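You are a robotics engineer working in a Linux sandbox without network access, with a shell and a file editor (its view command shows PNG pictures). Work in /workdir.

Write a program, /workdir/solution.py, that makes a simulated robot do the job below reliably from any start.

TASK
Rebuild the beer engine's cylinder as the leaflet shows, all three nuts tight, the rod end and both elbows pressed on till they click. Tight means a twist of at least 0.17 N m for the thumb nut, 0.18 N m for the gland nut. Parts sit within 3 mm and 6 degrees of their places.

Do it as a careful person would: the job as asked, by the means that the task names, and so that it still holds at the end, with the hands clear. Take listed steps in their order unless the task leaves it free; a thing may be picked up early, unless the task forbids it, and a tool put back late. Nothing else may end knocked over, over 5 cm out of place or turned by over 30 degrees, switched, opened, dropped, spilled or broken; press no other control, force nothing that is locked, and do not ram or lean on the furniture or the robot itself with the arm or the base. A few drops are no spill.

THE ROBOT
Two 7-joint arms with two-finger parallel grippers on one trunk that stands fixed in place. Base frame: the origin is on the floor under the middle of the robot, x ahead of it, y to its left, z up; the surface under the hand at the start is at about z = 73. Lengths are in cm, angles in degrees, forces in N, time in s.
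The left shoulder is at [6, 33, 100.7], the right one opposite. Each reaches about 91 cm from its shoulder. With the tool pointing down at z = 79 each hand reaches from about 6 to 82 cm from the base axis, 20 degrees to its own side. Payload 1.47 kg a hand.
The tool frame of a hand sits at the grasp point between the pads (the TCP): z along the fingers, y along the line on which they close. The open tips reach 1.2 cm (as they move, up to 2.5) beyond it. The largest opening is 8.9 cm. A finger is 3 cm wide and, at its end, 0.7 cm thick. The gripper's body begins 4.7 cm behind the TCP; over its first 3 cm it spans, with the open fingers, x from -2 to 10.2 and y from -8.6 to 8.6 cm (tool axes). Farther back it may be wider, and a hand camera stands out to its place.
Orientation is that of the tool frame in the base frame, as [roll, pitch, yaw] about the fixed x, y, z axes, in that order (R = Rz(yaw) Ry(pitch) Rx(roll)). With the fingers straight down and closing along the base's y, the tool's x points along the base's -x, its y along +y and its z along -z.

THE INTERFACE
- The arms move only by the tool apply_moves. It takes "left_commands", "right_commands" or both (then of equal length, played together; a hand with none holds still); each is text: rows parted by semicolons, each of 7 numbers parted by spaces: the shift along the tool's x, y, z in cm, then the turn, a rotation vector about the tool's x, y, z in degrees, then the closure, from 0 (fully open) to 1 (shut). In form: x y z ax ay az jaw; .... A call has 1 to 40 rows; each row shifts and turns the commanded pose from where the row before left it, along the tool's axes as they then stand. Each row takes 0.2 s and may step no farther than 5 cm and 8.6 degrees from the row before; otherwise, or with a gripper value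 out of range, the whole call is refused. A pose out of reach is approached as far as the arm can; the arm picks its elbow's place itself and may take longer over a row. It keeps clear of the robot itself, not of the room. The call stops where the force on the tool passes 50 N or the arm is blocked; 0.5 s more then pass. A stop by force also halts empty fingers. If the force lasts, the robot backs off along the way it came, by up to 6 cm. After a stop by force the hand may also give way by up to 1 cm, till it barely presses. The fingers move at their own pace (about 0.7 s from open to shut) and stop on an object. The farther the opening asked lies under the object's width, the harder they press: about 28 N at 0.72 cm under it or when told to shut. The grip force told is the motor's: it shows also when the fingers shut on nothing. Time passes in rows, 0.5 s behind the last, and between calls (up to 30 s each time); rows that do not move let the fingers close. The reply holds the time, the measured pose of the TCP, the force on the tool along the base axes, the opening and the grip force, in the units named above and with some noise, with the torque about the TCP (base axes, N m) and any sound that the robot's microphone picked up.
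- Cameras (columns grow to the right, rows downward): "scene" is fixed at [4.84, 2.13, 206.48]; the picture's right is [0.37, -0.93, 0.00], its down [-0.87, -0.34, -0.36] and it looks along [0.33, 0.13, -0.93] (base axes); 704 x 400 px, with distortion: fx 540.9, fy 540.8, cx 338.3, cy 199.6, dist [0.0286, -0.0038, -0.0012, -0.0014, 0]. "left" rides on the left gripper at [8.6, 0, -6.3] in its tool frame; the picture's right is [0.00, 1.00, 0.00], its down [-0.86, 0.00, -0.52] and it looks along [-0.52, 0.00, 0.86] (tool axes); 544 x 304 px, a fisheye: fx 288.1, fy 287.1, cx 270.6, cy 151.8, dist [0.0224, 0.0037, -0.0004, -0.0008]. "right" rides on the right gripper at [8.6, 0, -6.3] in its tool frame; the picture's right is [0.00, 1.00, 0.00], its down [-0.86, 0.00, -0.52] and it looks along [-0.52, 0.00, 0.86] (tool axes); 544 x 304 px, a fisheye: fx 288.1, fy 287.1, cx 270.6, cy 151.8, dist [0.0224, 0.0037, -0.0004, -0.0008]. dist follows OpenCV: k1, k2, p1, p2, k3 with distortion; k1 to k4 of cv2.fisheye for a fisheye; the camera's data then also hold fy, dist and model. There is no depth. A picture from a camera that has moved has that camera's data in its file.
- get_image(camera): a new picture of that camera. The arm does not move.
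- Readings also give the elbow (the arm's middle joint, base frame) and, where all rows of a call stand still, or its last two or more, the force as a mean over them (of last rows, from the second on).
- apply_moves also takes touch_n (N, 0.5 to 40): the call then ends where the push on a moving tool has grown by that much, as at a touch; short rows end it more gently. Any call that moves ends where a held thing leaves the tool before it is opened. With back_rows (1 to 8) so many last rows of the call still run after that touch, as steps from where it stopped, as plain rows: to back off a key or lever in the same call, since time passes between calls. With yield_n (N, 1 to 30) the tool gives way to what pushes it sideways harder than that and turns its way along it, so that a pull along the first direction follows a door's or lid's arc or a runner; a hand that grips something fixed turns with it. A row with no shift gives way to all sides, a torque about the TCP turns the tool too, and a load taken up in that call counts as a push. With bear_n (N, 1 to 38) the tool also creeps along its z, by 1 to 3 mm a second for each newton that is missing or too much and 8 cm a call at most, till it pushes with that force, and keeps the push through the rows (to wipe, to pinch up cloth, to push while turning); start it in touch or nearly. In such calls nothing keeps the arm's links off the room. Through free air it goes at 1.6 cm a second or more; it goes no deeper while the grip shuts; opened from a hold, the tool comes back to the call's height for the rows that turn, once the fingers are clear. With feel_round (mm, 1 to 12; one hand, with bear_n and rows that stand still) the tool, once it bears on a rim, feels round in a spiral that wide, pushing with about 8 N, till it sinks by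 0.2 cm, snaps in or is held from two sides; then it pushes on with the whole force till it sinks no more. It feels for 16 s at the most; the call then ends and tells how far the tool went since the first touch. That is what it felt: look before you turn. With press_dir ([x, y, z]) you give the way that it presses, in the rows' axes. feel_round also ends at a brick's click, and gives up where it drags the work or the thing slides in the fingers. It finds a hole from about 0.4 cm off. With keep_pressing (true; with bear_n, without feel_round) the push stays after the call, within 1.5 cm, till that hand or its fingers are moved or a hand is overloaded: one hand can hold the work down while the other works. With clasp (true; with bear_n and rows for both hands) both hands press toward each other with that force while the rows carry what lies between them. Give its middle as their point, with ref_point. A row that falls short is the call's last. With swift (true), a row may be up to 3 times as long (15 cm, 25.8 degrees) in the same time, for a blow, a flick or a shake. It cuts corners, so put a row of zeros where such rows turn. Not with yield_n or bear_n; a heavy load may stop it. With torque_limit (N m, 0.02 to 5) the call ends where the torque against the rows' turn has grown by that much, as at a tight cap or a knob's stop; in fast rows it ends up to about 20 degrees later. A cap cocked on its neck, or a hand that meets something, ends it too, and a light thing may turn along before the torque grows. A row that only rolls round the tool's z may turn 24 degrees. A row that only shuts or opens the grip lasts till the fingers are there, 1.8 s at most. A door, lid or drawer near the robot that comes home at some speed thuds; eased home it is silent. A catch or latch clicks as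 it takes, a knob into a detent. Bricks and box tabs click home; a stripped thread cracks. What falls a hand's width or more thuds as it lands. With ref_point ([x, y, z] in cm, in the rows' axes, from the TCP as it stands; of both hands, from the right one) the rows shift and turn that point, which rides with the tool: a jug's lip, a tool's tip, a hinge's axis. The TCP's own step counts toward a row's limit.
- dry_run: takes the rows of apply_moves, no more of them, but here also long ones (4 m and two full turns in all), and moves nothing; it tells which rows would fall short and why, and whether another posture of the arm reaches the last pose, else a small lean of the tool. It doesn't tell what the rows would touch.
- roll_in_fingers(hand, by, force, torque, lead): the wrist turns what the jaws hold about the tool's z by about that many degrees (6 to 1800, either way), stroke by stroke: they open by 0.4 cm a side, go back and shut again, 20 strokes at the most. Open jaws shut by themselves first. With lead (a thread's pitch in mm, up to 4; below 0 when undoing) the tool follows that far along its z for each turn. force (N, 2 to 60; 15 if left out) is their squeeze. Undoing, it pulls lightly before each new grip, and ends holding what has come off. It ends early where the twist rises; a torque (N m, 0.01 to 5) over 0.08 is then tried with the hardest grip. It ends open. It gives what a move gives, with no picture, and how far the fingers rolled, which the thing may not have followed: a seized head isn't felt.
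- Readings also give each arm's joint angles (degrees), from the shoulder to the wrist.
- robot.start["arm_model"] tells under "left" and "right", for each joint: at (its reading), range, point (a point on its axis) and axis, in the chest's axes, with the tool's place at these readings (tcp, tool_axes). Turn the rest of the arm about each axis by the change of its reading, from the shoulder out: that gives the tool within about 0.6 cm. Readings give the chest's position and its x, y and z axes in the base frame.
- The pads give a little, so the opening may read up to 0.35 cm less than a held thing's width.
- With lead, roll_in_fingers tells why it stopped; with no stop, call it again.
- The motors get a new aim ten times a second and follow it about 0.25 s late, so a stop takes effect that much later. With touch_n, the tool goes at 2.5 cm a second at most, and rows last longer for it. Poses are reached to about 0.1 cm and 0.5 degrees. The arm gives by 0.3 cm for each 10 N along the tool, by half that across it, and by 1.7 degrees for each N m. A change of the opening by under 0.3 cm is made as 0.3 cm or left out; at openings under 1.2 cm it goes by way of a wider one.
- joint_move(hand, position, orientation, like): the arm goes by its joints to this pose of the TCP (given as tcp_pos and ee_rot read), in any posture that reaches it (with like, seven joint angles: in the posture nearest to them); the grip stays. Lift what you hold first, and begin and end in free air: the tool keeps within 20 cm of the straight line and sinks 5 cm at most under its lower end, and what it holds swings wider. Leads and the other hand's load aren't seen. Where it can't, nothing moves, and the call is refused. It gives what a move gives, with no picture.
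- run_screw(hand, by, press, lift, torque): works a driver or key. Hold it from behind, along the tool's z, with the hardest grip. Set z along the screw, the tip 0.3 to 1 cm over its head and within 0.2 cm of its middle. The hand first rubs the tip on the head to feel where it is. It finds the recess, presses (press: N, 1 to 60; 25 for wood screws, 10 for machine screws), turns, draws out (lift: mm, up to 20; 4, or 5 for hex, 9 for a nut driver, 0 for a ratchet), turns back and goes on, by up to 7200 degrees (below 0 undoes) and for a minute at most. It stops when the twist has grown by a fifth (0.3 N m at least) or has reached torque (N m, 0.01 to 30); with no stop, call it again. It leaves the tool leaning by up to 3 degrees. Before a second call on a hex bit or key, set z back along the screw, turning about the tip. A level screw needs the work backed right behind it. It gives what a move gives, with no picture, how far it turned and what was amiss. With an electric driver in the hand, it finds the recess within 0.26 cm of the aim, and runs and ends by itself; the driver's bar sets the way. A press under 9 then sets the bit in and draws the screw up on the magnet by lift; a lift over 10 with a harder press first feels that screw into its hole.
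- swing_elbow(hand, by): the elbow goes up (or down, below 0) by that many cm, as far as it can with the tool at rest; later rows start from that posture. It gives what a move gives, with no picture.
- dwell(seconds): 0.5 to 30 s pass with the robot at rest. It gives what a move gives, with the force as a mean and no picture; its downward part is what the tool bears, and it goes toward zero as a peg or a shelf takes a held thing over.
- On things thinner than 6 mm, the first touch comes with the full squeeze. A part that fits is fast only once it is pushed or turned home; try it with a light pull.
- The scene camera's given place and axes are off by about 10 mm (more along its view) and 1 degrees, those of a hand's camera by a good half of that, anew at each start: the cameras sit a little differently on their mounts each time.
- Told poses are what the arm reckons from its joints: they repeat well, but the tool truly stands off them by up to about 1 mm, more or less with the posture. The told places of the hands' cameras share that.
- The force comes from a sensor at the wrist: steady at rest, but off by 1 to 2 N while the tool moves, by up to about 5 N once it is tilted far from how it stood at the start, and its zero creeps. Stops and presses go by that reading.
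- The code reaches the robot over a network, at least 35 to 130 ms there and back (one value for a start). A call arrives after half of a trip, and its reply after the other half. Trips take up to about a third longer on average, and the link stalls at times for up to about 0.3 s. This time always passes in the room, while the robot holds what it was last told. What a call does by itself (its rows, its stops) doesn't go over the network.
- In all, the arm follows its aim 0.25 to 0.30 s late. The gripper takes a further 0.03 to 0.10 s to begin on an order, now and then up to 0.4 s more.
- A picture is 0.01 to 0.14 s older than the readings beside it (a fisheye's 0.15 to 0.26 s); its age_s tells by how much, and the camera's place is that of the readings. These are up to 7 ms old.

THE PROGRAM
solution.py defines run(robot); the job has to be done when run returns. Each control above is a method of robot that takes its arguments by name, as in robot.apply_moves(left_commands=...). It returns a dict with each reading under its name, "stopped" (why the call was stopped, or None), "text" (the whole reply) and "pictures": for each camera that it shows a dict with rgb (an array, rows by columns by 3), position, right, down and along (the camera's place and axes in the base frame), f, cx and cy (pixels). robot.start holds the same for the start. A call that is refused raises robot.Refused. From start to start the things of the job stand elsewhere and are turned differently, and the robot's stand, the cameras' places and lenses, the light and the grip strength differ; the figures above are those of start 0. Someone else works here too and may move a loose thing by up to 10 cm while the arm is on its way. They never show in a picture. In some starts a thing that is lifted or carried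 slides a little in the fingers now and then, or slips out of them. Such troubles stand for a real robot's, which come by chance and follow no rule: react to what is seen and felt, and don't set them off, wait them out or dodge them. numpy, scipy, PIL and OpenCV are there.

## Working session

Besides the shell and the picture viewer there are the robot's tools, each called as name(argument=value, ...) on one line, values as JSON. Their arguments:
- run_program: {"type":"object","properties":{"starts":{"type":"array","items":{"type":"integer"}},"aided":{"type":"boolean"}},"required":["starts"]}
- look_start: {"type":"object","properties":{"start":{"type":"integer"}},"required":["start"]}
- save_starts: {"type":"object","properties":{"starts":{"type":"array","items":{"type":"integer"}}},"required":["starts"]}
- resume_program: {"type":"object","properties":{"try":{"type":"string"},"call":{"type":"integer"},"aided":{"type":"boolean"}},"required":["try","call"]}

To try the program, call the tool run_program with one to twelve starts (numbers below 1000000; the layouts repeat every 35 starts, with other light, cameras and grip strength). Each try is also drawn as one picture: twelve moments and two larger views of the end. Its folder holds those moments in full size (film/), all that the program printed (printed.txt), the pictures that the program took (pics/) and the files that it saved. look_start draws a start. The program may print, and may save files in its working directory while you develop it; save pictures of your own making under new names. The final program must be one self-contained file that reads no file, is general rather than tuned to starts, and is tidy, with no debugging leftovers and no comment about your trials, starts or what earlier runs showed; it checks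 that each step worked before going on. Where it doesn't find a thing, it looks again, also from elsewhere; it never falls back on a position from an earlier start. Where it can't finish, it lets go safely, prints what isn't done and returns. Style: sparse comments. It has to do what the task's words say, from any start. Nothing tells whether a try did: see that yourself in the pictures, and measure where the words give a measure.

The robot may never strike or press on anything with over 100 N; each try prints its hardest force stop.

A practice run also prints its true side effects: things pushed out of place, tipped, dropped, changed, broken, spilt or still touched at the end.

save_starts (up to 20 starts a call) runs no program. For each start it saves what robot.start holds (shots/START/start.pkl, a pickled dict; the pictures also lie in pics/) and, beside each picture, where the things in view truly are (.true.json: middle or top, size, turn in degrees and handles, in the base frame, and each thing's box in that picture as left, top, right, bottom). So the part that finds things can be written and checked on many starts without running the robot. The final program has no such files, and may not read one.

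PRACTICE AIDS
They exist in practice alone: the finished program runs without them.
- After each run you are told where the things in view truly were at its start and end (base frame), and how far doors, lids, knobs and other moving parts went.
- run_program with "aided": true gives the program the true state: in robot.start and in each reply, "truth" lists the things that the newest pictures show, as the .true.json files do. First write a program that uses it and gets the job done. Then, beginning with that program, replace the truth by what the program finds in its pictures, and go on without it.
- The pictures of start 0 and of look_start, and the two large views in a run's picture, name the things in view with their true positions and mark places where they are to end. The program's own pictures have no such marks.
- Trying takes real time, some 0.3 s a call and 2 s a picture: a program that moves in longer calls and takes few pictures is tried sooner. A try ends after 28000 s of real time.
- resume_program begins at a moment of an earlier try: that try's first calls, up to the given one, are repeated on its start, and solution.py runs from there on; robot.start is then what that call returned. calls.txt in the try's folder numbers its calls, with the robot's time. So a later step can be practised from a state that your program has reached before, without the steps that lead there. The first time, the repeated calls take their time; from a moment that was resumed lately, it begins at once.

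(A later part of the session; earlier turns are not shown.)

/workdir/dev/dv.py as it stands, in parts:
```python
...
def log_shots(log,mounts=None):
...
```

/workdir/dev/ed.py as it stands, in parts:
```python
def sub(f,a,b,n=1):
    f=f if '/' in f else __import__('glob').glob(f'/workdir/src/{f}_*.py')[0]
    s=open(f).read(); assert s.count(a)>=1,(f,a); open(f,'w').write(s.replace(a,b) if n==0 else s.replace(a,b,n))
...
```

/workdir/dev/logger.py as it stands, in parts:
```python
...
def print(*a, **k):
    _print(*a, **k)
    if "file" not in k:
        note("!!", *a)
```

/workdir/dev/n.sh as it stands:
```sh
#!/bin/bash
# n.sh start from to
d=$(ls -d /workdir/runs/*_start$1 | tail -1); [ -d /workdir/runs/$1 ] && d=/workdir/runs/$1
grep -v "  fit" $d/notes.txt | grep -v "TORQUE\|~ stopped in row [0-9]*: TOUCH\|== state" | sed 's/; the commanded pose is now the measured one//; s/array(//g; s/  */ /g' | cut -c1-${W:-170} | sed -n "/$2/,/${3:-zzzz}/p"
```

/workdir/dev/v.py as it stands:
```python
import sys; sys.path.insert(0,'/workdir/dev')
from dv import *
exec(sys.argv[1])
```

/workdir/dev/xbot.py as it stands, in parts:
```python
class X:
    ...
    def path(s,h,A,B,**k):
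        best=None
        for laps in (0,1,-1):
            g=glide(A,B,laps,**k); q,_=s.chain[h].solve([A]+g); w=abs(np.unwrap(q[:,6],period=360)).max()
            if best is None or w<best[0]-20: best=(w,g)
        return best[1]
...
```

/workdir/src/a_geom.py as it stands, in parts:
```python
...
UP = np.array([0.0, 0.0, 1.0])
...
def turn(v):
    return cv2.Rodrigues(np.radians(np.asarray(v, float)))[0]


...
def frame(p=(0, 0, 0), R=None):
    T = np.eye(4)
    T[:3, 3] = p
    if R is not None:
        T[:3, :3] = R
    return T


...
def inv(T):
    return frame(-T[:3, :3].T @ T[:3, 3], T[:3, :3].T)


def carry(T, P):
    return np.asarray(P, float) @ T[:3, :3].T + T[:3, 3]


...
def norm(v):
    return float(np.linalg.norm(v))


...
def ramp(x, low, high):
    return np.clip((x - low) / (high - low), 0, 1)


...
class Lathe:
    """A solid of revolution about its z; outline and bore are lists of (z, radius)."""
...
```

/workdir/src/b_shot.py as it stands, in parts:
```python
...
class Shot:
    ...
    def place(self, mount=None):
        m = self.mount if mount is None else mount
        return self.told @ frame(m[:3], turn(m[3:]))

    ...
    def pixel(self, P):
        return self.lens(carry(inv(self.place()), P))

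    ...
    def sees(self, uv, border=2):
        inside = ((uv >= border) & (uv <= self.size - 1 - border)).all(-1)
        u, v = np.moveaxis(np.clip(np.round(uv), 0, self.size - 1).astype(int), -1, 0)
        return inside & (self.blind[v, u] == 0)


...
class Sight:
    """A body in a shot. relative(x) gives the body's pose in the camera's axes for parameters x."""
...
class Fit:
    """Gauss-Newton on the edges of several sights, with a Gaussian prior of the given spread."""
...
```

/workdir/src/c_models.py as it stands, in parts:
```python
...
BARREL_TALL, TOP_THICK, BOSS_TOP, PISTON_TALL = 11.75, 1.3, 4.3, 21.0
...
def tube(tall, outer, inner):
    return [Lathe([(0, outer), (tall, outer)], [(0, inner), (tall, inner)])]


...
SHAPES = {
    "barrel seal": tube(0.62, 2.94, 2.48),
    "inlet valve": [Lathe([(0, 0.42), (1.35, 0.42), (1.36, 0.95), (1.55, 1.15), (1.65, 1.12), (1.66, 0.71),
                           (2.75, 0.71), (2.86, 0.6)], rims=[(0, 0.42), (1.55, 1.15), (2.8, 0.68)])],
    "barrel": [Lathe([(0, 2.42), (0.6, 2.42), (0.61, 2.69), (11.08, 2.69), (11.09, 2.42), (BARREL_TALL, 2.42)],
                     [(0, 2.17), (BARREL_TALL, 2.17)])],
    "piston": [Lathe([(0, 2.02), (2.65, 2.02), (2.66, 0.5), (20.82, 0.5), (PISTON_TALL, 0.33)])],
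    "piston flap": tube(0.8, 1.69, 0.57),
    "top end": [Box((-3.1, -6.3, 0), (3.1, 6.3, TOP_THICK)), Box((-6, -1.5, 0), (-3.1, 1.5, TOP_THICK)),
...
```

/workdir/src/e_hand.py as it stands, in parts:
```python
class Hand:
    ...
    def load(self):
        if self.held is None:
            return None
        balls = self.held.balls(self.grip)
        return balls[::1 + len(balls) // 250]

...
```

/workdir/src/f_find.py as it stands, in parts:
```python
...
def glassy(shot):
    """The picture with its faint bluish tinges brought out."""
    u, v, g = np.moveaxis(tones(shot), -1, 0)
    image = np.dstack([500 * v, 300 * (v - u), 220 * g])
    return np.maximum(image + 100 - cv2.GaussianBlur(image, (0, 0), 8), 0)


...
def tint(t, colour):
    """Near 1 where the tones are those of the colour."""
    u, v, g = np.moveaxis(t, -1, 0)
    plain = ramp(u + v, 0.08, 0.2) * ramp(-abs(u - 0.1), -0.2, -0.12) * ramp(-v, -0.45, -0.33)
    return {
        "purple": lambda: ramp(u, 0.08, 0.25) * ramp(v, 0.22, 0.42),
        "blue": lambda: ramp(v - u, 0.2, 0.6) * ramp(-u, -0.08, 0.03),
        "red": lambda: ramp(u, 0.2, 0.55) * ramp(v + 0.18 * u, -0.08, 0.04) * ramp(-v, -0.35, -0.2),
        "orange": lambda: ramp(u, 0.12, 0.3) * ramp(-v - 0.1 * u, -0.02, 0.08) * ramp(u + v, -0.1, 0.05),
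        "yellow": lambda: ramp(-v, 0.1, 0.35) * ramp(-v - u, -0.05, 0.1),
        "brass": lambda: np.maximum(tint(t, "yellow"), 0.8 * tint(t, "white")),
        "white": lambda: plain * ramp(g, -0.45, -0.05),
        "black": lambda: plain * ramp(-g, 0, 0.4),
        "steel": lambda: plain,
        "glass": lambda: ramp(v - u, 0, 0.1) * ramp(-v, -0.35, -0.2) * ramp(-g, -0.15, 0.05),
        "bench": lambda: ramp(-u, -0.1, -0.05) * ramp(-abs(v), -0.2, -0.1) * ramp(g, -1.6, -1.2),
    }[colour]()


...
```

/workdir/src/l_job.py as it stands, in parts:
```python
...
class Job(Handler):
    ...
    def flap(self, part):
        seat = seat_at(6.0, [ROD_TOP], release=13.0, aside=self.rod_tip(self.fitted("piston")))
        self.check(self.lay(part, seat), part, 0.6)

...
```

```bash
cd /workdir; W=130 dev/n.sh 22 "# clear" "# lower" | head -40; echo; W=130 dev/n.sh 22 "# outlet" "# rod_end" | head -30;  W=130 dev/n.sh 15 "# barrel" "zzz" | head -12
```

```text
[46] # clear_the_way
[46] aside outlet elbow None (-5.7,4.6,0.1-2.5 y-58 t90)
[65] sought [('outlet elbow', [-5.6, 4.2, 1.3]), 89, '(-5.5,4.2,0.1-2.5 y-59 t90)')] merit 0.74 n 202
[65] dragged outlet elbow
[65] aside outlet elbow None (-5.5,4.2,0.1-2.5 y-59 t90)
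[91] sought [('outlet elbow', [-5.2, 3.7, 1.2]), 90, '(-5.3,3.6,0.1-2.5 y-59 t90)')] merit 0.51 n 180
[91] dragged outlet elbow
[91] aside outlet elbow None (-5.3,3.6,0.1-2.5 y-59 t90)
[115] sought [('outlet elbow', [-5.2, 3.8, 1.3]), 76, '(-5.1,3.7,0.4-2.5 y-55 t90)')] merit 0.55 n 167
[115] dragged outlet elbow
[115] aside outlet elbow None (-5.1,3.7,0.4-2.5 y-55 t90)
[139] sought [('outlet elbow', [-4.9, 3.9, 1.2]), 88, '(-4.9,3.7,0.1-2.5 y-50 t90)')] merit 0.61 n 163
[139] dragged outlet elbow
[139] aside outlet elbow None (-4.9,3.7,0.1-2.5 y-50 t90)
[165] sought [('outlet elbow', [-5. , 3.4, 1.6]), 8, '(-4.6,3.6,0.1-2.5 y-44 t90)')] merit 0.56 n 159
[165] dragged outlet elbow
[165] aside outlet elbow None (-4.6,3.6,0.1-2.5 y-44 t90)
[165] trouble no grip for the outlet elbow
[171] sought [('outlet elbow', [-4.6, 3.7, 1.4]), 83, '(-4.6,3.6,0.1-2.5 y-44 t90)')] merit 0.59 n 155
[171] aside outlet elbow None (-4.6,3.6,0.1-2.5 y-44 t90)
[193] sought [('outlet elbow', [-5.3, 3.4, 1.9]), 156, '(-4.7,3.6,0.1-2.5 y-45 t90)')] merit 0.52 n 165
[193] dragged outlet elbow
[193] aside outlet elbow None (-4.7,3.6,0.1-2.5 y-45 t90)
[193] trouble no grip for the outlet elbow
[199] sought [('outlet elbow', [-5. , 4.2, 2. ]), 89, '(-4.7,3.6,0.1-2.5 y-45 t90)')] merit 0.47 n 180
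[199] # lower_seal

[812] # outlet_elbow
[812] aside outlet elbow None (-4.7,3.6,0.1-2.5 y-45 t90)
[812] no move
[833] sought [('outlet elbow', [-4.7, 3.7, 1.2]), 79, '(-4.7,3.6,0.1-2.5 y-41 t90)')] merit 0.31 n 139
[833] dragged outlet elbow
[833] aside outlet elbow None (-4.7,3.6,0.1-2.5 y-41 t90)
[833] no move
[895] sought [('outlet elbow', [-4.6, 3.7, 1.1]), 89, '(-4.7,3.6,0.1-2.5 y-43 t90)')] merit 0.45 n 167
[895] dragged outlet elbow
[895] aside outlet elbow None (-4.7,3.6,0.1-2.5 y-43 t90)
[895] no move
[921] sought [('outlet elbow', [-4.7, 3.8, 1.7]), 85, '(-4.7,3.6,0.1-2.5 y-44 t90)')] merit 0.47 n 130
[921] dragged outlet elbow
[921] aside outlet elbow None (-4.7,3.6,0.1-2.5 y-44 t90)
[921] no move
[981] sought [('outlet elbow', [-6.2, 5.1, 1.2]), 86, '(-6.2,5.0,0.1-2.5 y-43 t90)')] merit 0.56 n 198
[981] dragged outlet elbow
[981] aside outlet elbow ('right', 'lean 12 w3.4 g3.9 c1.4 s7.8') (-6.2,5.0,0.1-2.5 y-43 t90)
[981] move outlet elbow right p86 w3.4 s7.8 via [ -5.1 -21.5 0.9]
[994] close True 3.31 28.0 err [-0.11 0.08 0.21] tilt 90/90
[997] hold err [ 0.05 -0.13 0.14] tilt 90/90
[1000] lower 0.06 [-0.09 -0.02 0.32] err [ 0.14 -0.13 0.14] tilt 90/90
[1002] move outlet elbow right p62 w3.3 s6.0 via [-20. 6. 1.1]
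[1012] close True 3.31 27.5 err [-0.01 0.09 -0.01] tilt 90/90
[1015] hold err [ 0.01 -0.03 0.09] tilt 1/0
[1018] lower 0.45 [0.05 0.02 0.02] err [0.03 0.03 0.08] tilt 1/0
[1020] move outlet elbow right p0 w1.8 s2.7 
[1028] close True 1.8 19.6 err [-0.01 0.04 0.03] tilt 0/1
[1031] hold err [-0.05 0.04 -0.06] tilt 1/0
[1034] lower 0.17 [-0.21 0.07 0.45] err [-0. 0.04 -0.04] tilt 0/0
[168] # barrel
[168] move barrel left p0 w5.4 s4.1 
[176] close True 5.4 23.4 err [0.01 0.05 0.02] tilt 0/0
[178] ~ stopped in row 4: the held thing left the tool
[178] trouble the barrel has left the fingers
[178] !! barrel: the barrel has left the fingers
[187] sought [('barrel', [ 7.5, 32.1, 2.7]), 91, '(7.5,32.2,-1.1-6.5 y126 t90)')] merit 0.51 n 545
[187] aside barrel None (7.5,32.2,-1.1-6.5 y126 t90)
[187] aside barrel None (7.5,32.2,-1.1-6.5 y126 t90)
[187] no move
[187] trouble no grip for the barrel
[187] !! barrel: no grip for the barrel
```

```bash
cd /workdir; python3 dev/v.py "
for k,lo,hi in ((21,47,62),(22,47,58)):
    log=load_log(k)
    for i in range(lo,hi):
        n,kw,r=log[i]
        if n=='apply_moves' and ('bear_n' in kw or 'touch_n' in kw):
            h='left' if 'left_commands' in kw else 'right'; calls(k,i,i,h)
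    truths(k,'inlet elbow' if k==21 else 'outlet elbow',lo,hi)
ims=[]
for k,name in ((21,'inlet elbow'),(22,'outlet elbow')):
    c,sh=cell_of(k,'01'); p=part_of(c,name); print(c.base.pose[:3,3],heading(c.base.pose[:3,0]), (inv(c.base.pose)@p.pose).round(2))
    ss=sorted([s for n,s in sh.items() if n<60 and s.cam!='scene' and s.sees(s.pixel(p.centre))],key=lambda s:norm(s.place()[:3,3]-p.centre))[:4]
    for s in ss:
        u,v=s.pixel(p.centre).astype(int); r=int(5*s.focal[0]/norm(s.place()[:3,3]-p.centre))
        ims.append(cv2.resize(s.rgb[max(v-r,0):v+r,max(u-r,0):u+r,::-1],None,fx=220/r,fy=220/r,interpolation=cv2.INTER_CUBIC)[::-1,::-1])
tile(ims)
"
```

```text
55 apply 15 {'touch_n': 3} [54.25 -0.98 77.89] [-179.9    0.1   -0.2] op 0.0 22.8 F [0.2, 0.1, 0.3] M [-0.02, 0.03, 0.0] 
56 apply 18 {'bear_n': 4, 'press_dir': [0.0, 0.0, 1.0]} [53.52 -2.32 77.79] [179.6   0.3   1.3] op 0.0 23.1 F [3.9, 11.3, 5.0] M [-0.51, 0.3, 0.52] 
58 apply 17 {'touch_n': 6} [53.1  -2.35 78.92] [179.4   3.5   1.3] op 0.0 22.7 F [2.7, -0.3, -1.3] M [0.04, 0.35, -0.01] STOP
60 apply 17 {'touch_n': 6} [53.4  -2.32 86.21] [179.6   2.3   1.1] op 0.61 0.0 F [0.2, 0.0, 0.1] M [-0.02, 0.05, 0.0] 
47 apply_moves [([55.2, -1.4, 74.3], -9.0, 90)]
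56 apply_moves [([55.2, -1.7, 74.5], -33.0, 94)]
57 apply_moves [([55.2, -1.7, 74.3], -9.0, 90)]
52 apply 15 {'touch_n': 3} [49.51 12.06 77.8 ] [179.9   0.   90. ] op 0.0 22.0 F [-0.7, -0.1, 1.4] M [-0.03, -0.05, -0.01] 
53 apply 18 {'bear_n': 4, 'press_dir': [0.0, 0.0, 1.0]} [47.68 13.63 77.78] [179.8   0.   90. ] op 0.0 18.8 F [0.3, -0.4, 4.1] M [-0.05, -0.08, 0.01] 
55 apply 16 {'touch_n': 6} [47.58 13.6  86.51] [179.9   0.   90. ] op 0.0 18.9 F [-0.4, 0.2, -0.2] M [-0.02, -0.05, -0.01] 
47 apply_moves [([50.1, 11.6, 74.3], -58.0, 90)]
53 apply_moves [([49.4, 12.5, 75.1], 123.0, 91)]
54 apply_moves [([50.3, 11.2, 74.3], -59.0, 90)]
[60.731  2.014 72.982] 0.11839203239995524 [[-0.98 -0.07 -0.18 -6.15]
 [ 0.16  0.16 -0.97 -1.71]
 [ 0.1  -0.98 -0.15  1.83]
 [ 0.    0.    0.    1.  ]]
[55.798  6.951 72.99 ] -0.01302858128309518 [[-0.52 -0.16 -0.84 -4.67]
 [ 0.82  0.15 -0.55  6.15]
 [ 0.22 -0.97  0.05  1.28]
 [ 0.    0.    0.    1.  ]]
```

View /tmp/m.png

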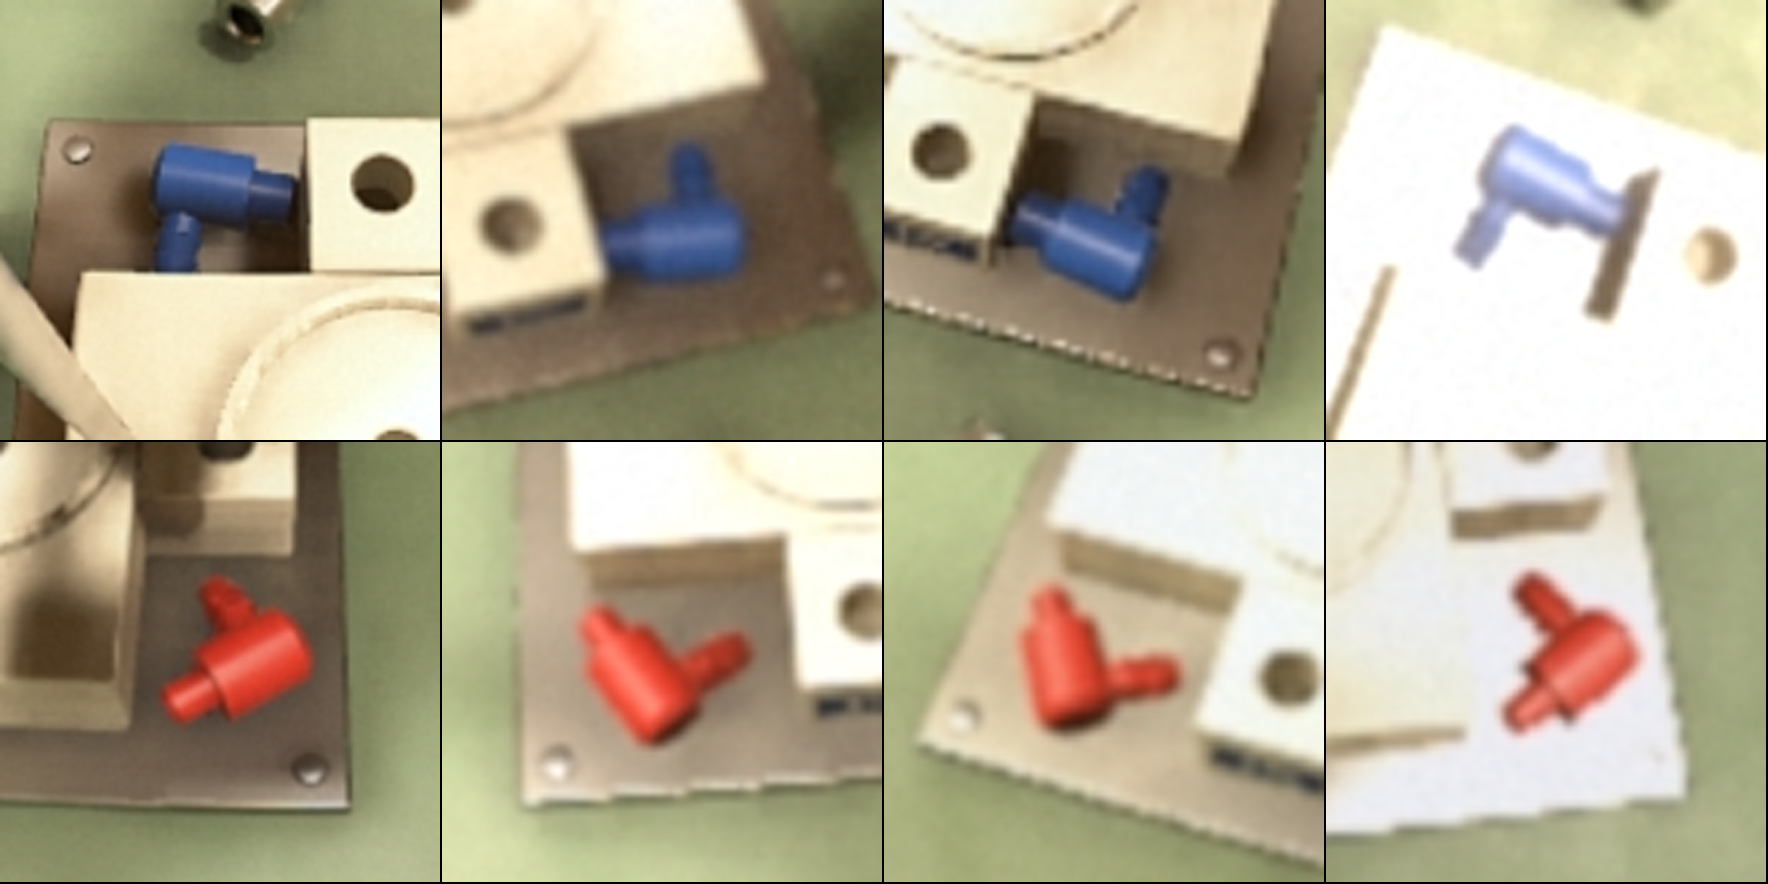

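```bash
cd /workdir; cp -r src dev/keep/v32; cat > dev/tflap.py <<'EOF'
import sys; sys.path.insert(0,'/workdir/dev')
from dv import *
data=[]
for d in sorted(glob.glob('/workdir/runs/03[12]_start*')):
    k=os.path.basename(d)
    try:
        st=pickle.load(open(d+'/state_02.pkl','rb'))
    except Exception: continue
    log=sum((pickle.load(open(f,'rb')) for f in sorted(glob.glob(d+'/log*.pkl'))),[])
    m={h['name']:h['mount'] for h in st['hands']}; m['scene']=np.zeros(6)
    for s in log_shots(log,m):
        if s.cam=='scene': continue
        t=[t for t in s.truth or [] if t['name']=='piston flap']
        if not t: continue
        t=t[0]; c=np.array(t['centre']); far=norm(s.place()[:3,3]-c)
        held=norm(carry(inv(s.tool),c)-(0,0,2))<2.2 and 3<s.opening<3.5
        if far<24 and s.sees(s.pixel(c)):
            kind='held' if held else 'bench' if c[2]<73.5 and t['tilt']<1 else 'seated' if abs(c[2]-79.4)<.1 else 'other'
            s.smooth=None; data.append((k,s.call,kind,s,t))
pickle.dump(data,open('/tmp/flap.pkl','wb'))
from collections import Counter; print(Counter(d[2] for d in data))
EOF
python3 dev/tflap.py; python3 dev/v.py "
data=pickle.load(open('/tmp/flap.pkl','rb'))
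data=[d for d in data if d[2] in('held','bench') and d[4]['tilt']<1.5 and norm(d[3].place()[:3,3]-d[4]['centre'])<18]
for d in data: d[3].smooth=cv2.GaussianBlur(d[3].rgb.astype(np.float32),(0,0),0.6)
print(len(data))
def score(p):
    R,z0,z1,r,zt,zb=p
    th=Thing('piston flap',[Lathe([(z0,R),(z1,R),(zt,r+0.05)],[(zb,r),(zt,r)],rims=[(z0,R),(z1,R),(zb,r),(zt,r)])])
    fs=[free_fit([s],th,frame(np.array(t['centre'])-0.4*UP),(0.08,0.04,1,0)) for _,_,_,s,t in data]
    return np.mean([f.share for f in fs]),np.mean([f.x[2] for f in fs])
p=np.array([1.69,0.03,0.6,0.57,0.8,0.0]); best=score(p); print(best)
for step in (0.04,0.02):
  for i in range(6):
    for sg in (1,-1):
        while True:
            q=p.copy(); q[i]+=sg*step; s=score(q)
            if s[0]>best[0]: p,best=q,s
            else: break
  print(p,best)
"
```

```text
Counter({'seated': 188, 'bench': 103, 'held': 55, 'other': 8})
78
(np.float64(0.7399819388221471), np.float64(0.01598269408676521))
[ 1.69 -0.01  0.6   0.57  0.6   0.  ] (np.float64(0.8257438932091762), np.float64(0.017458695664889612))
[ 1.69 -0.01  0.62  0.57  0.6   0.02] (np.float64(0.8313756225964962), np.float64(0.015622865594876014))
```

```bash
cd /workdir; cat dev/ed.py; python3 - <<'EOF'
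import sys; sys.path.insert(0,'dev')
from ed import *
sub('c','"piston flap": tube(0.8, 1.69, 0.57)','"piston flap": tube(0.62, 1.69, 0.57)')
EOF
python3 dev/v.py "
data=pickle.load(open('/tmp/flap.pkl','rb'))
th=Thing('piston flap'); from collections import defaultdict
R=defaultdict(list)
for k,n,kind,s,t in data:
    if kind!='seated': continue
    s.smooth=cv2.GaussianBlur(s.rgb.astype(np.float32),(0,0),0.6)
    T=frame(np.array(t['centre'])-0.4*UP); P=carry(T,th.core); uv=s.pixel(P); ok=s.sees(uv)
    if ok.mean()<0.8 or [x for x in s.truth if x['name']=='top end' and x['centre'][2]>85]: continue
    f=judged_fit([s],th,T,(0.05,0.4,3,8),screens=[(SHAPES['piston'],shift(z=-2.8)@T)])
    R[k].append([*np.median(sample(tones(s),uv[ok][:,None])[:,0],0),colour_match([s],th,T),f.share,f.merit])
for k,v in R.items(): print(k,len(v),np.median(v,0).round(2),np.min(v,0)[3:].round(2))
"
```

```text
def sub(f,a,b,n=1):
    f=f if '/' in f else __import__('glob').glob(f'/workdir/src/{f}_*.py')[0]
    s=open(f).read(); assert s.count(a)>=1,(f,a); open(f,'w').write(s.replace(a,b) if n==0 else s.replace(a,b,n))
def cut(f,start,end,new):
    f=f if '/' in f else __import__('glob').glob(f'/workdir/src/{f}_*.py')[0]
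    a=open(f).read(); i=a.index(start); j=a.index(end,i) if end else len(a); open(f,'w').write(a[:i]+new+a[j:])
031_start12 2 [ 0.45 -0.13 -0.29  0.84  0.87  0.84] [0.83 0.86 0.82]
031_start23 1 [ 0.42 -0.15 -0.52  0.9   0.72  0.73] [0.9  0.72 0.73]
031_start26 2 [ 0.39 -0.02 -0.52  0.27  0.79  0.52] [0.13 0.7  0.38]
031_start32 2 [ 0.43 -0.13 -0.54  0.72  0.86  0.78] [0.55 0.82 0.66]
031_start630 1 [ 0.44 -0.17 -0.5   0.9   0.85  0.86] [0.9  0.85 0.86]
032_start10 3 [ 0.4  -0.07 -0.6   0.49  0.5   0.37] [0.33 0.48 0.33]
032_start21 2 [ 0.41 -0.1  -0.44  0.59  0.88  0.72] [0.38 0.87 0.62]
032_start22 2 [ 0.32  0.   -0.34  0.2   0.86  0.48] [0.07 0.81 0.34]
032_start26 1 [ 0.42 -0.06 -0.55  0.45  0.69  0.51] [0.45 0.69 0.51]
032_start31 1 [ 0.37  0.01 -0.23  0.09  0.49  0.22] [0.09 0.49 0.22]
032_start4 13 [ 0.32  0.05 -0.28  0.02  0.79  0.28] [0.   0.71 0.25]
032_start6 4 [ 0.33 -0.04 -0.55  0.38  0.74  0.53] [0.09 0.54 0.26]
032_start70 1 [ 0.41 -0.15 -0.55  0.88  0.78  0.78] [0.88 0.78 0.78]
032_start8 2 [ 0.38 -0.08 -0.49  0.53  0.88  0.71] [0.42 0.86 0.66]
```

```bash
cd /workdir; python3 - <<'EOF'
import sys; sys.path.insert(0,'dev')
from ed import *
sub('f','ramp(-v - 0.1 * u, -0.02, 0.08)','ramp(-v - 0.1 * u, -0.14, 0.08)')
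EOF
ls dev; sed -n 150,215p dev/logger.py; du -sh runs; df -h /workdir | tail -1; cat dev/thold.py 2>/dev/null | head -60
```

```text
build.sh
col1.py
crop.py
dv.py
ed.py
fake.py
keep
lib0.py
logger.py
m1.py
m2.py
m3.py
m4.py
m_survey.py
meas1.py
meas2.py
meas3.py
meas4.py
meas5.py
mont.py
n.sh
off.py
off2.py
offall.sh
steps.py
t1.py
t10.py
t11.py
t12.py
t13.py
t14.py
t2.py
t3.py
t4.py
t5.py
t6.py
t7.py
t8.py
t9.py
tcal.py
tflap.py
tnut.py
tri.py
tsurvey.py
tyaw.py
v.py
x1.py
x2.py
x_lib.py
xbot.py
yaw_cases.pkl
_wrap(Handler, "next_move", lambda self, m, part, seat: note("no move") if not m else note("move", part.name, m.hand.name, "p%.0f w%.1f s%.1f" % (m.grip.pitch, m.grip.width, m.score), "" if m.seat is seat else f"via {m.end[:3, 3].round(1)}"))
_wrap(Handler, "move_aside", lambda self, m, part, ends: note("aside", part.name, m and (m.hand.name, "lean %.0f w%.1f g%.1f c%.1f s%.1f" % (between(m.take[:3, 2], -UP), m.grip.width, m.grip.gap, m.grip.cost, m.score)), rel(self, part.name, part.centre)))
_wrap(Handler, "drag_clear", lambda self, r, part: note("dragged", part.name))
_Trouble_init = Trouble.__init__
Trouble.__init__ = lambda self, *a: (note("trouble", *a), _Trouble_init(self, *a))[1]
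_wrap(Handler, "close_on", lambda self, r, hand, *a: note("close", r, hand.opening, hand.reading("grasp_force"), _hold_error(hand)))
_wrap(Handler, "look_at_hold", lambda self, r, hand, *a: note("hold", _hold_error(hand)))
_wrap(Handler, "lower", lambda self, r, hand, *a: note("lower %.2f" % r, hand.push, _hold_error(hand)))
_wrap(Handler, "feel", lambda self, r, hand, *a: note("feel", hand.pose[:3, 3], hand.push, _hold_error(hand)))
_wrap(Handler, "misfit", lambda self, r, hand, part, *a, **k: note("seated", part.name, rel(self, part.name, part.centre), "saw", None if r is None else (r[:3, 3].round(2), "tilt %.0f yaw %.1f" % (between(r[:3, 2], UP), heading(r[:3, 0]))), "merit %.2f n %d" % DEV["judged"]))
_judged = judged_fit


def judged_fit(*a, **k):
    f = _judged(*a, **k)
    DEV["judged"] = (f.merit, f.count)
    return f


_wrap(Handler, "sidestep", lambda self, r, hand, goal: note("sidestep", r, goal[:2, 3], _hold_error(hand)))
_wrap(Handler, "rod_tip", lambda self, r, piston: note("tip", r, rel(self, "piston", piston.centre)))
_wrap(Winder, "tighten", lambda self, r, most: note("wind", r, "%.0f twist %.2f" % (self.turned, self.twist()), _hold_error(self.hand)))
_wrap(Winder, "strain", lambda self, r, wanted: note("strain %.0f %.2f/%.2f" % (self.turned, r, wanted), rel(self.hand.cell, self.hand.held.name, self.axis[:3, 3])))
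_wrap(Winder, "caught", lambda self, r: note("caught", r))
_press = Handler.press


def _traced(self, hand, home, *a, **k):
    n = len(DEV["robot"].log)
    r = _press(self, hand, home, *a, **k)
    rs = [x[2] for x in DEV["robot"].log[n:] if x[0] == "apply_moves"]
    note("press", r, " ".join("%.2f:%.0f" % (x[hand.name + "_tcp_pos"][2] - home, x[hand.name + "_wrist_force"][2] - hand.idle_force[2]) for x in rs), _hold_error(hand))
    return r


Handler.press = _traced
_follow = Hand.follow


def _tfollow(self, poses, *a, **k):
    import sys
    if DROP and self.held and sys._getframe(1).f_code.co_name == "travel" and DEV["rng"].random() < DROP.get(self.held.name, DROP.get("", 0)) and DEV.setdefault("dropped", {}).setdefault(id(self.held), 0) < 1:
        DEV["dropped"][id(self.held)] += 1
        n = DEV["rng"].integers(1, max(2, int(len(poses) * 0.75)))
        note("DROP", self.held.name, "at %.1f" % (poses[n - 1][2, 3] - 73))
        rows = self.rows(poses[:n + 1], self.aim)
        rows[-1][6] = self.row(opening=self.opening + 1.5)[6]
        self.play(rows + [self.row(opening=self.opening + 1.5)] * 2)
        return self.jaws(self.asked)
    r = _follow(self, poses, *a, **k)
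    if k.get("torque_limit") == 0.4:
        note("turned", self.reading("moment"), self.push)
    return r


Hand.follow = _tfollow
_wrap(Cell, "seek", lambda self, r, parts: parts and note("sought", [(p.name, carry(inv(self.base.pose), p.centre).round(1), round(p.tilt), rel(self, p.name, p.centre)) for p in parts], "merit %.2f n %d" % DEV["judged"]))
_print = print


def print(*a, **k):
    _print(*a, **k)
    if "file" not in k:
        note("!!", *a)
2.9G	runs
/dev/vda        252G  4.8G   77G   6% /
```

```bash
cd /workdir; cat > dev/mkhold.py <<'EOF'
import sys,re; sys.path.insert(0,'/workdir/dev')
from dv import *
data=[]
for d in sorted(glob.glob('/workdir/runs/0[1-9][0-9]_start*')):
    k=os.path.basename(d); fs=sorted(glob.glob(d+'/state_*.pkl'))
    if not fs or not os.path.exists(d+'/notes.txt') or not os.path.exists(d+'/fits.pkl'): continue
    try:
        st=pickle.load(open(fs[0],'rb')); b,_=pickle.load(open(d+'/fits.pkl','rb'))
        log=sum((pickle.load(open(f,'rb')) for f in sorted(glob.glob(d+'/log*.pkl'))),[])
    except Exception as e: continue
    if not log: continue
    ns={int(m) for m in re.findall(r'^\[(\d+)\] hold',open(d+'/notes.txt').read(),re.M)}
    m={h['name']:h['mount'] for h in st['hands']}; m['scene']=np.zeros(6)
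    for s in log_shots(log,m):
        if s.call+b not in ns: continue
        for t in s.truth or []:
            c=carry(inv(s.tool),t['centre'])
            if t['name']=='cylinder barrel' and 5<s.opening<5.6 or t['name']=='piston' and 0.9<s.opening<1.1 and abs(c[1])<0.5:
                s.smooth=None; s.truth=None; data.append((k,s.call+b,s,t,[h['base'] for h in st['hands'] if h['name']==s.cam][0])); break
pickle.dump(data,open('/tmp/hold.pkl','wb'))
from collections import Counter; print(Counter(d[3]['name'] for d in data))
EOF
python3 dev/mkhold.py; python3 dev/v.py "
data=[d for d in pickle.load(open('/tmp/hold.pkl','rb')) if d[3]['name']!='piston']
tile([cv2.resize((255*(d[2].rgb[40:300,150:390,::-1]/255.)**0.8).astype(np.uint8),None,fx=0.95,fy=0.95)[::-1,::-1] for d in data[::3]][:24],labels=[d[0]+' %d'%d[3]['tilt'] for d in data[::3]][:24])"
```

```text
Counter({'cylinder barrel': 27, 'piston': 23})
```

View /tmp/m.png

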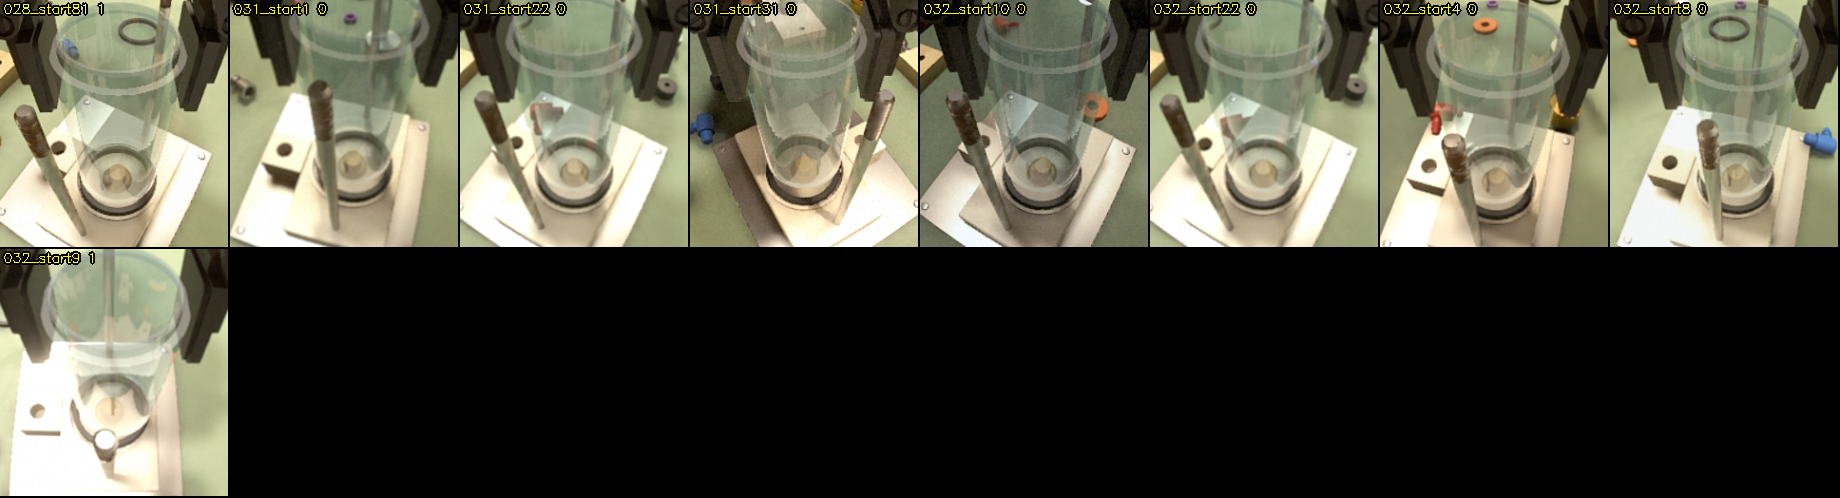

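```bash
cd /workdir; cat > dev/tbar.py <<'EOF'
import sys,time; sys.path.insert(0,'/workdir/dev')
from dv import *
data=[d for d in pickle.load(open('/tmp/hold.pkl','rb')) if d[3]['name']!='piston' and d[3]['tilt']<=1]
for d in data: d[2].smooth=cv2.GaussianBlur(d[2].rgb.astype(np.float32),(0,0),0.6)
def mouth(p):
    Ro,Rs,Ri,zs=p
    return [Lathe([(zs-0.02,Ro),(zs,Ro),(zs+0.01,Rs),(BARREL_TALL,Rs)],[(zs,Ri),(BARREL_TALL,Ri)],rims=[(zs,Ro),(zs+0.01,Rs),(BARREL_TALL,Rs),(BARREL_TALL,Ri)])]
def fit(s,t,solids,img,clear,x0=(0,0,0),sp=(0.1,0.05,0.1),reaches=(4,3,2,1.5)):
    T=inv(s.tool)@frame(np.array(t['centre'])-5.875*UP); V=inv(s.place())@s.tool
    si=Sight(s,solids,lambda x:V@frame(x)@T,clear=clear,masked=False); si.image=img(s)
    return Fit([si],x0,sp,reaches)
imgs={'smooth':lambda s:s.smooth,'glassy':glassy,'boost':lambda s: np.maximum(3*(s.smooth-cv2.GaussianBlur(s.smooth,(0,0),8))+100,0)}
if __name__=='__main__':
  for nm,img in imgs.items():
    for clear in (0,1):
        fs=[fit(s,t,mouth((2.69,2.42,2.17,11.08)),img,clear) for _,_,s,t,_ in data]
        print(nm,clear,'share %.2f min %.2f'%(np.mean([f.share for f in fs]),min(f.share for f in fs)),np.mean([f.x for f in fs],0).round(2),np.std([f.x for f in fs],0).round(2))
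  p=np.array((2.69,2.42,2.17,11.08)); sc=lambda p:np.mean([fit(s,t,mouth(p),imgs['boost'],1).share for _,_,s,t,_ in data]); best=sc(p)
  for step in (0.04,0.02):
    for i in range(4):
      for sg in (1,-1):
        while True:
            q=p.copy(); q[i]+=sg*step; v=sc(q)
            if v>best: p,best=q,v
            else: break
    print(p,best)
EOF
python3 dev/tbar.py
```

```text
smooth 0 share 0.47 min 0.23 [-0.03  0.   -0.02] [0.04 0.03 0.04]
smooth 1 share 0.46 min 0.19 [-0.03  0.01 -0.03] [0.04 0.03 0.03]
glassy 0 share 0.50 min 0.32 [-0.03  0.01 -0.01] [0.04 0.03 0.04]
glassy 1 share 0.55 min 0.30 [-0.03  0.01 -0.03] [0.05 0.03 0.04]
boost 0 share 0.57 min 0.39 [-0.04  0.01 -0.01] [0.04 0.03 0.04]
boost 1 share 0.61 min 0.45 [-0.03  0.   -0.03] [0.05 0.03 0.04]
[ 2.69  2.38  2.21 11.08] 0.6500859223306179
[ 2.69  2.42  2.21 11.1 ] 0.6573048308491707
```

```bash
cd /workdir; cat > /tmp/t.py <<'EOF'
import sys; sys.path.insert(0,'/workdir/dev')
from tbar import *
M=mouth((2.69,2.41,2.2,11.1))
def both(s): return np.dstack([imgs['boost'](s),glassy(s)[...,1]])
for k,n,s,t,_ in data:
    out=[]
    for img in (imgs['boost'](s),):
        t0=time.time()
        fs=sorted([fit(s,t,M,lambda s:img,1,(dx,0,dz),(0.3,0.02,0.3),(5,4,3,2,1.5)) for dx in (-0.4,-0.12,0.15,0.4) for dz in np.arange(-1.1,1.2,0.25)],key=lambda f:-f.share)
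        b=fs[0]; o=next(f for f in fs if norm(f.x-b.x)>0.2)
        out.append('%s %.2f next %.2f %s %.1fs'%(b.x.round(2),b.share,o.share,o.x.round(1),time.time()-t0))
    T=frame(b.x)@inv(s.tool)@frame(np.array(t['centre'])-5.875*UP); V=inv(s.place())@s.tool; m=carry(T,11.4*UP)
    for img in (imgs['boost'](s),glassy(s)):
        si=Sight(s,SHAPES['barrel'],lambda x:V@frame(m,turn((x[1],x[0],0)))@frame(-m)@T,masked=False); si.image=img
        fs=sorted([Fit([si],(a,0),(3,0.3),(4,3,2,1.5)) for a in np.arange(-12.7,13,2)],key=lambda f:-f.share)
        o=next(f for f in fs if abs(f.x[0]-fs[0].x[0])>1.5)
        out.append('%.1f %.2f/%.2f'%(fs[0].x[0],fs[0].share,o.share))
    print(k[2:],*out,sep=' | ')
EOF
python3 /tmp/t.py
```

```text
8_start81 | [-0.25  0.01  0.11] 0.62 next 0.58 [-0.1  0.  -0.1] 0.3s | 1.6 0.63/0.61 | 1.8 0.58/0.57
1_start1 | [ 0.53 -0.01 -0.27] 0.50 next 0.44 [-0.2  0.   0.2] 0.3s | -5.2 0.47/0.45 | -5.5 0.42/0.39
1_start12 | [-0.03 -0.01 -0.07] 0.73 next 0.47 [ 0.3  0.  -0.4] 0.3s | -0.1 0.64/0.58 | 0.0 0.59/0.51
1_start14 | [-0.28 -0.    0.21] 0.57 next 0.50 [ 0.1 -0.  -0.1] 0.2s | 0.5 0.56/0.46 | 0.6 0.49/0.46
1_start22 | [-0.1   0.02  0.01] 0.70 next 0.49 [ 0.3 -0.  -0.4] 0.3s | -0.1 0.61/0.58 | -0.0 0.49/0.49
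1_start23 | [-0.07 -0.02 -0.  ] 0.65 next 0.46 [ 0.1 -0.  -1.1] 0.3s | -0.2 0.60/0.51 | -0.2 0.63/0.52
1_start26 | [ 0.01 -0.02 -0.06] 0.72 next 0.54 [ 0.2  0.  -0.2] 0.3s | 0.3 0.71/0.55 | 0.4 0.63/0.47
1_start31 | [ 0.01  0.01 -0.02] 0.74 next 0.60 [-0.6  0.  -0.3] 0.3s | 0.1 0.76/0.63 | 0.3 0.73/0.55
1_start32 | [ 0.02 -0.02 -0.07] 0.69 next 0.50 [ 0.3 -0.  -0.4] 0.3s | -0.0 0.70/0.58 | 0.1 0.66/0.54
1_start630 | [ 0.07 -0.01 -0.07] 0.67 next 0.44 [ 0.3  0.  -1.1] 0.3s | 0.0 0.64/0.58 | 0.0 0.58/0.50
2_start10 | [-0.12  0.01 -0.01] 0.76 next 0.58 [-0.4 -0.   0.3] 0.3s | 0.5 0.72/0.67 | 0.5 0.67/0.63
2_start14 | [-0.09 -0.01 -0.06] 0.74 next 0.50 [ 0.4 -0.  -0.2] 0.2s | 0.1 0.64/0.56 | 0.2 0.54/0.48
2_start21 | [-0.11 -0.03  0.09] 0.71 next 0.52 [ 0.3  0.  -0.3] 0.3s | -0.3 0.65/0.62 | -0.2 0.60/0.58
2_start22 | [-0.05  0.04  0.  ] 0.61 next 0.52 [ 0.3  0.  -0.4] 0.3s | -0.3 0.51/0.50 | -0.1 0.46/0.45
2_start26 | [ 0.09 -0.01 -0.06] 0.77 next 0.48 [-0.5 -0.  -0.3] 0.3s | -0.0 0.67/0.55 | 0.1 0.64/0.52
2_start31 | [-0.01  0.02 -0.04] 0.75 next 0.62 [ 0.3  0.  -0.4] 0.3s | 0.1 0.78/0.65 | 0.2 0.74/0.54
2_start4 | [-0.07  0.   -0.05] 0.70 next 0.49 [ 0.3 -0.  -0.5] 0.4s | 0.2 0.59/0.56 | 0.2 0.55/0.51
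2_start6 | [ 0.36  0.01 -0.31] 0.51 next 0.46 [ 0.5 -0.  -0.9] 0.3s | -3.1 0.46/0.44 | -3.1 0.40/0.37
2_start70 | [-0.03  0.05 -0.04] 0.77 next 0.63 [ 0.1  0.  -0.2] 0.3s | -0.2 0.64/0.60 | -2.7 0.54/0.53
2_start8 | [ 0.45 -0.01 -0.4 ] 0.52 next 0.52 [-0.2  0.   0.1] 0.3s | -0.4 0.52/0.51 | 5.3 0.44/0.44
2_start9 | [-0.11 -0.01  0.01] 0.69 next 0.50 [ 0.4 -0.  -0.3] 0.3s | 0.3 0.59/0.49 | 0.7 0.51/0.43
2_start9 | [ 0.03 -0.02 -0.08] 0.69 next 0.49 [-0.5 -0.   0.2] 0.3s | -0.4 0.56/0.45 | -0.1 0.55/0.43
2_start9 | [ 0.42  0.   -0.37] 0.47 next 0.44 [-0.4 -0.  -0.1] 0.4s | -1.5 0.43/0.41 | -1.6 0.38/0.33
2_start9 | [ 0.02  0.02 -0.07] 0.73 next 0.52 [ 0.3  0.  -0.2] 0.3s | -2.1 0.55/0.50 | -2.0 0.50/0.46
```

```bash
cd /workdir; sed -i 's/(dx,0,dz),(0.3,0.02,0.3),(5,4,3,2,1.5)) for dx in (-0.4,-0.12,0.15,0.4) for dz in np.arange(-1.1,1.2,0.25)/(dx,0,dz),(0.1,0.04,0.1),(3,2,1.5,1.5)) for dx in (-0.38,-0.23,-0.08,0.07,0.22,0.37) for dz in np.arange(-1.1,1.2,0.15)/; s/for img in (imgs\[.boost.\](s),glassy(s)):/for img in (imgs["boost"](s),):/' /tmp/t.py; python3 /tmp/t.py
```

```text
8_start81 | [-0.36 -0.01  0.2 ] 0.65 next 0.63 [-0.2  0.   0. ] 0.6s | 0.4 0.63/0.55
1_start1 | [-0.1   0.05  0.09] 0.50 next 0.49 [ 0.2  0.  -0.2] 0.5s | 0.1 0.49/0.43
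1_start12 | [-0.04 -0.01 -0.06] 0.73 next 0.48 [ 0.2  0.  -0.3] 0.5s | -0.1 0.65/0.58
1_start14 | [-0.08 -0.06  0.  ] 0.68 next 0.55 [ 0.1 -0.  -0.1] 0.4s | -0.6 0.63/0.48
1_start22 | [-0.09  0.02  0.  ] 0.71 next 0.52 [ 0.2 -0.  -0.2] 0.5s | -0.1 0.61/0.59
1_start23 | [-0.06 -0.04 -0.01] 0.68 next 0.56 [ 0.1  0.  -0.1] 0.5s | -0.2 0.59/0.50
1_start26 | [-0.01 -0.03 -0.05] 0.75 next 0.55 [ 0.3 -0.  -0.3] 0.4s | 0.4 0.73/0.56
1_start31 | [ 0.02  0.02 -0.02] 0.74 next 0.60 [ 0.3  0.  -0.4] 0.5s | 0.1 0.77/0.66
1_start32 | [ 0.05 -0.02 -0.1 ] 0.70 next 0.51 [-0.2 -0.  -0.7] 0.5s | -0.2 0.67/0.61
1_start630 | [ 0.08 -0.01 -0.07] 0.66 next 0.49 [-0.1  0.   0.1] 0.5s | -0.0 0.62/0.57
2_start10 | [-0.11  0.02 -0.02] 0.75 next 0.58 [ 0.4  0.  -0.5] 0.5s | 0.5 0.73/0.67
2_start14 | [-0.13 -0.01 -0.03] 0.75 next 0.52 [ 0.2  0.  -0.3] 0.4s | 0.2 0.68/0.55
2_start21 | [-0.1  -0.03  0.08] 0.73 next 0.58 [ 0.1  0.  -0. ] 0.5s | -0.3 0.65/0.63
2_start22 | [-0.07  0.05  0.02] 0.70 next 0.55 [ 0.2 -0.  -0.1] 0.5s | -0.2 0.61/0.56
2_start26 | [ 0.08 -0.02 -0.05] 0.77 next 0.54 [-0.4 -0.  -0.4] 0.5s | 0.0 0.67/0.55
2_start31 | [ 0.03  0.03 -0.08] 0.75 next 0.60 [ 0.3  0.  -0.4] 0.5s | -0.1 0.73/0.59
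2_start4 | [-0.06 -0.   -0.07] 0.68 next 0.47 [ 0.3 -0.  -0.4] 0.5s | 0.1 0.59/0.56
2_start6 | [ 0.05  0.07 -0.02] 0.66 next 0.55 [ 0.4  0.  -0.3] 0.4s | 0.6 0.61/0.51
2_start70 | [-0.04  0.07 -0.03] 0.80 next 0.61 [ 0.2  0.  -0.2] 0.5s | -0.2 0.69/0.62
2_start8 | [-0.07  0.08 -0.04] 0.65 next 0.56 [ 0.1  0.  -0.2] 0.5s | -0.1 0.60/0.56
2_start9 | [-0.1  -0.02  0.  ] 0.71 next 0.50 [ 0.4 -0.  -0.3] 0.5s | 0.4 0.61/0.49
2_start9 | [ 0.04 -0.02 -0.09] 0.69 next 0.49 [-0.2  0.   0. ] 0.5s | -0.5 0.55/0.48
2_start9 | [ 0.1   0.03 -0.2 ] 0.52 next 0.47 [ 0.3  0.  -0.5] 0.6s | -0.5 0.48/0.47
2_start9 | [ 0.    0.03 -0.06] 0.74 next 0.54 [ 0.2 -0.  -0.2] 0.5s | -2.0 0.57/0.50
```

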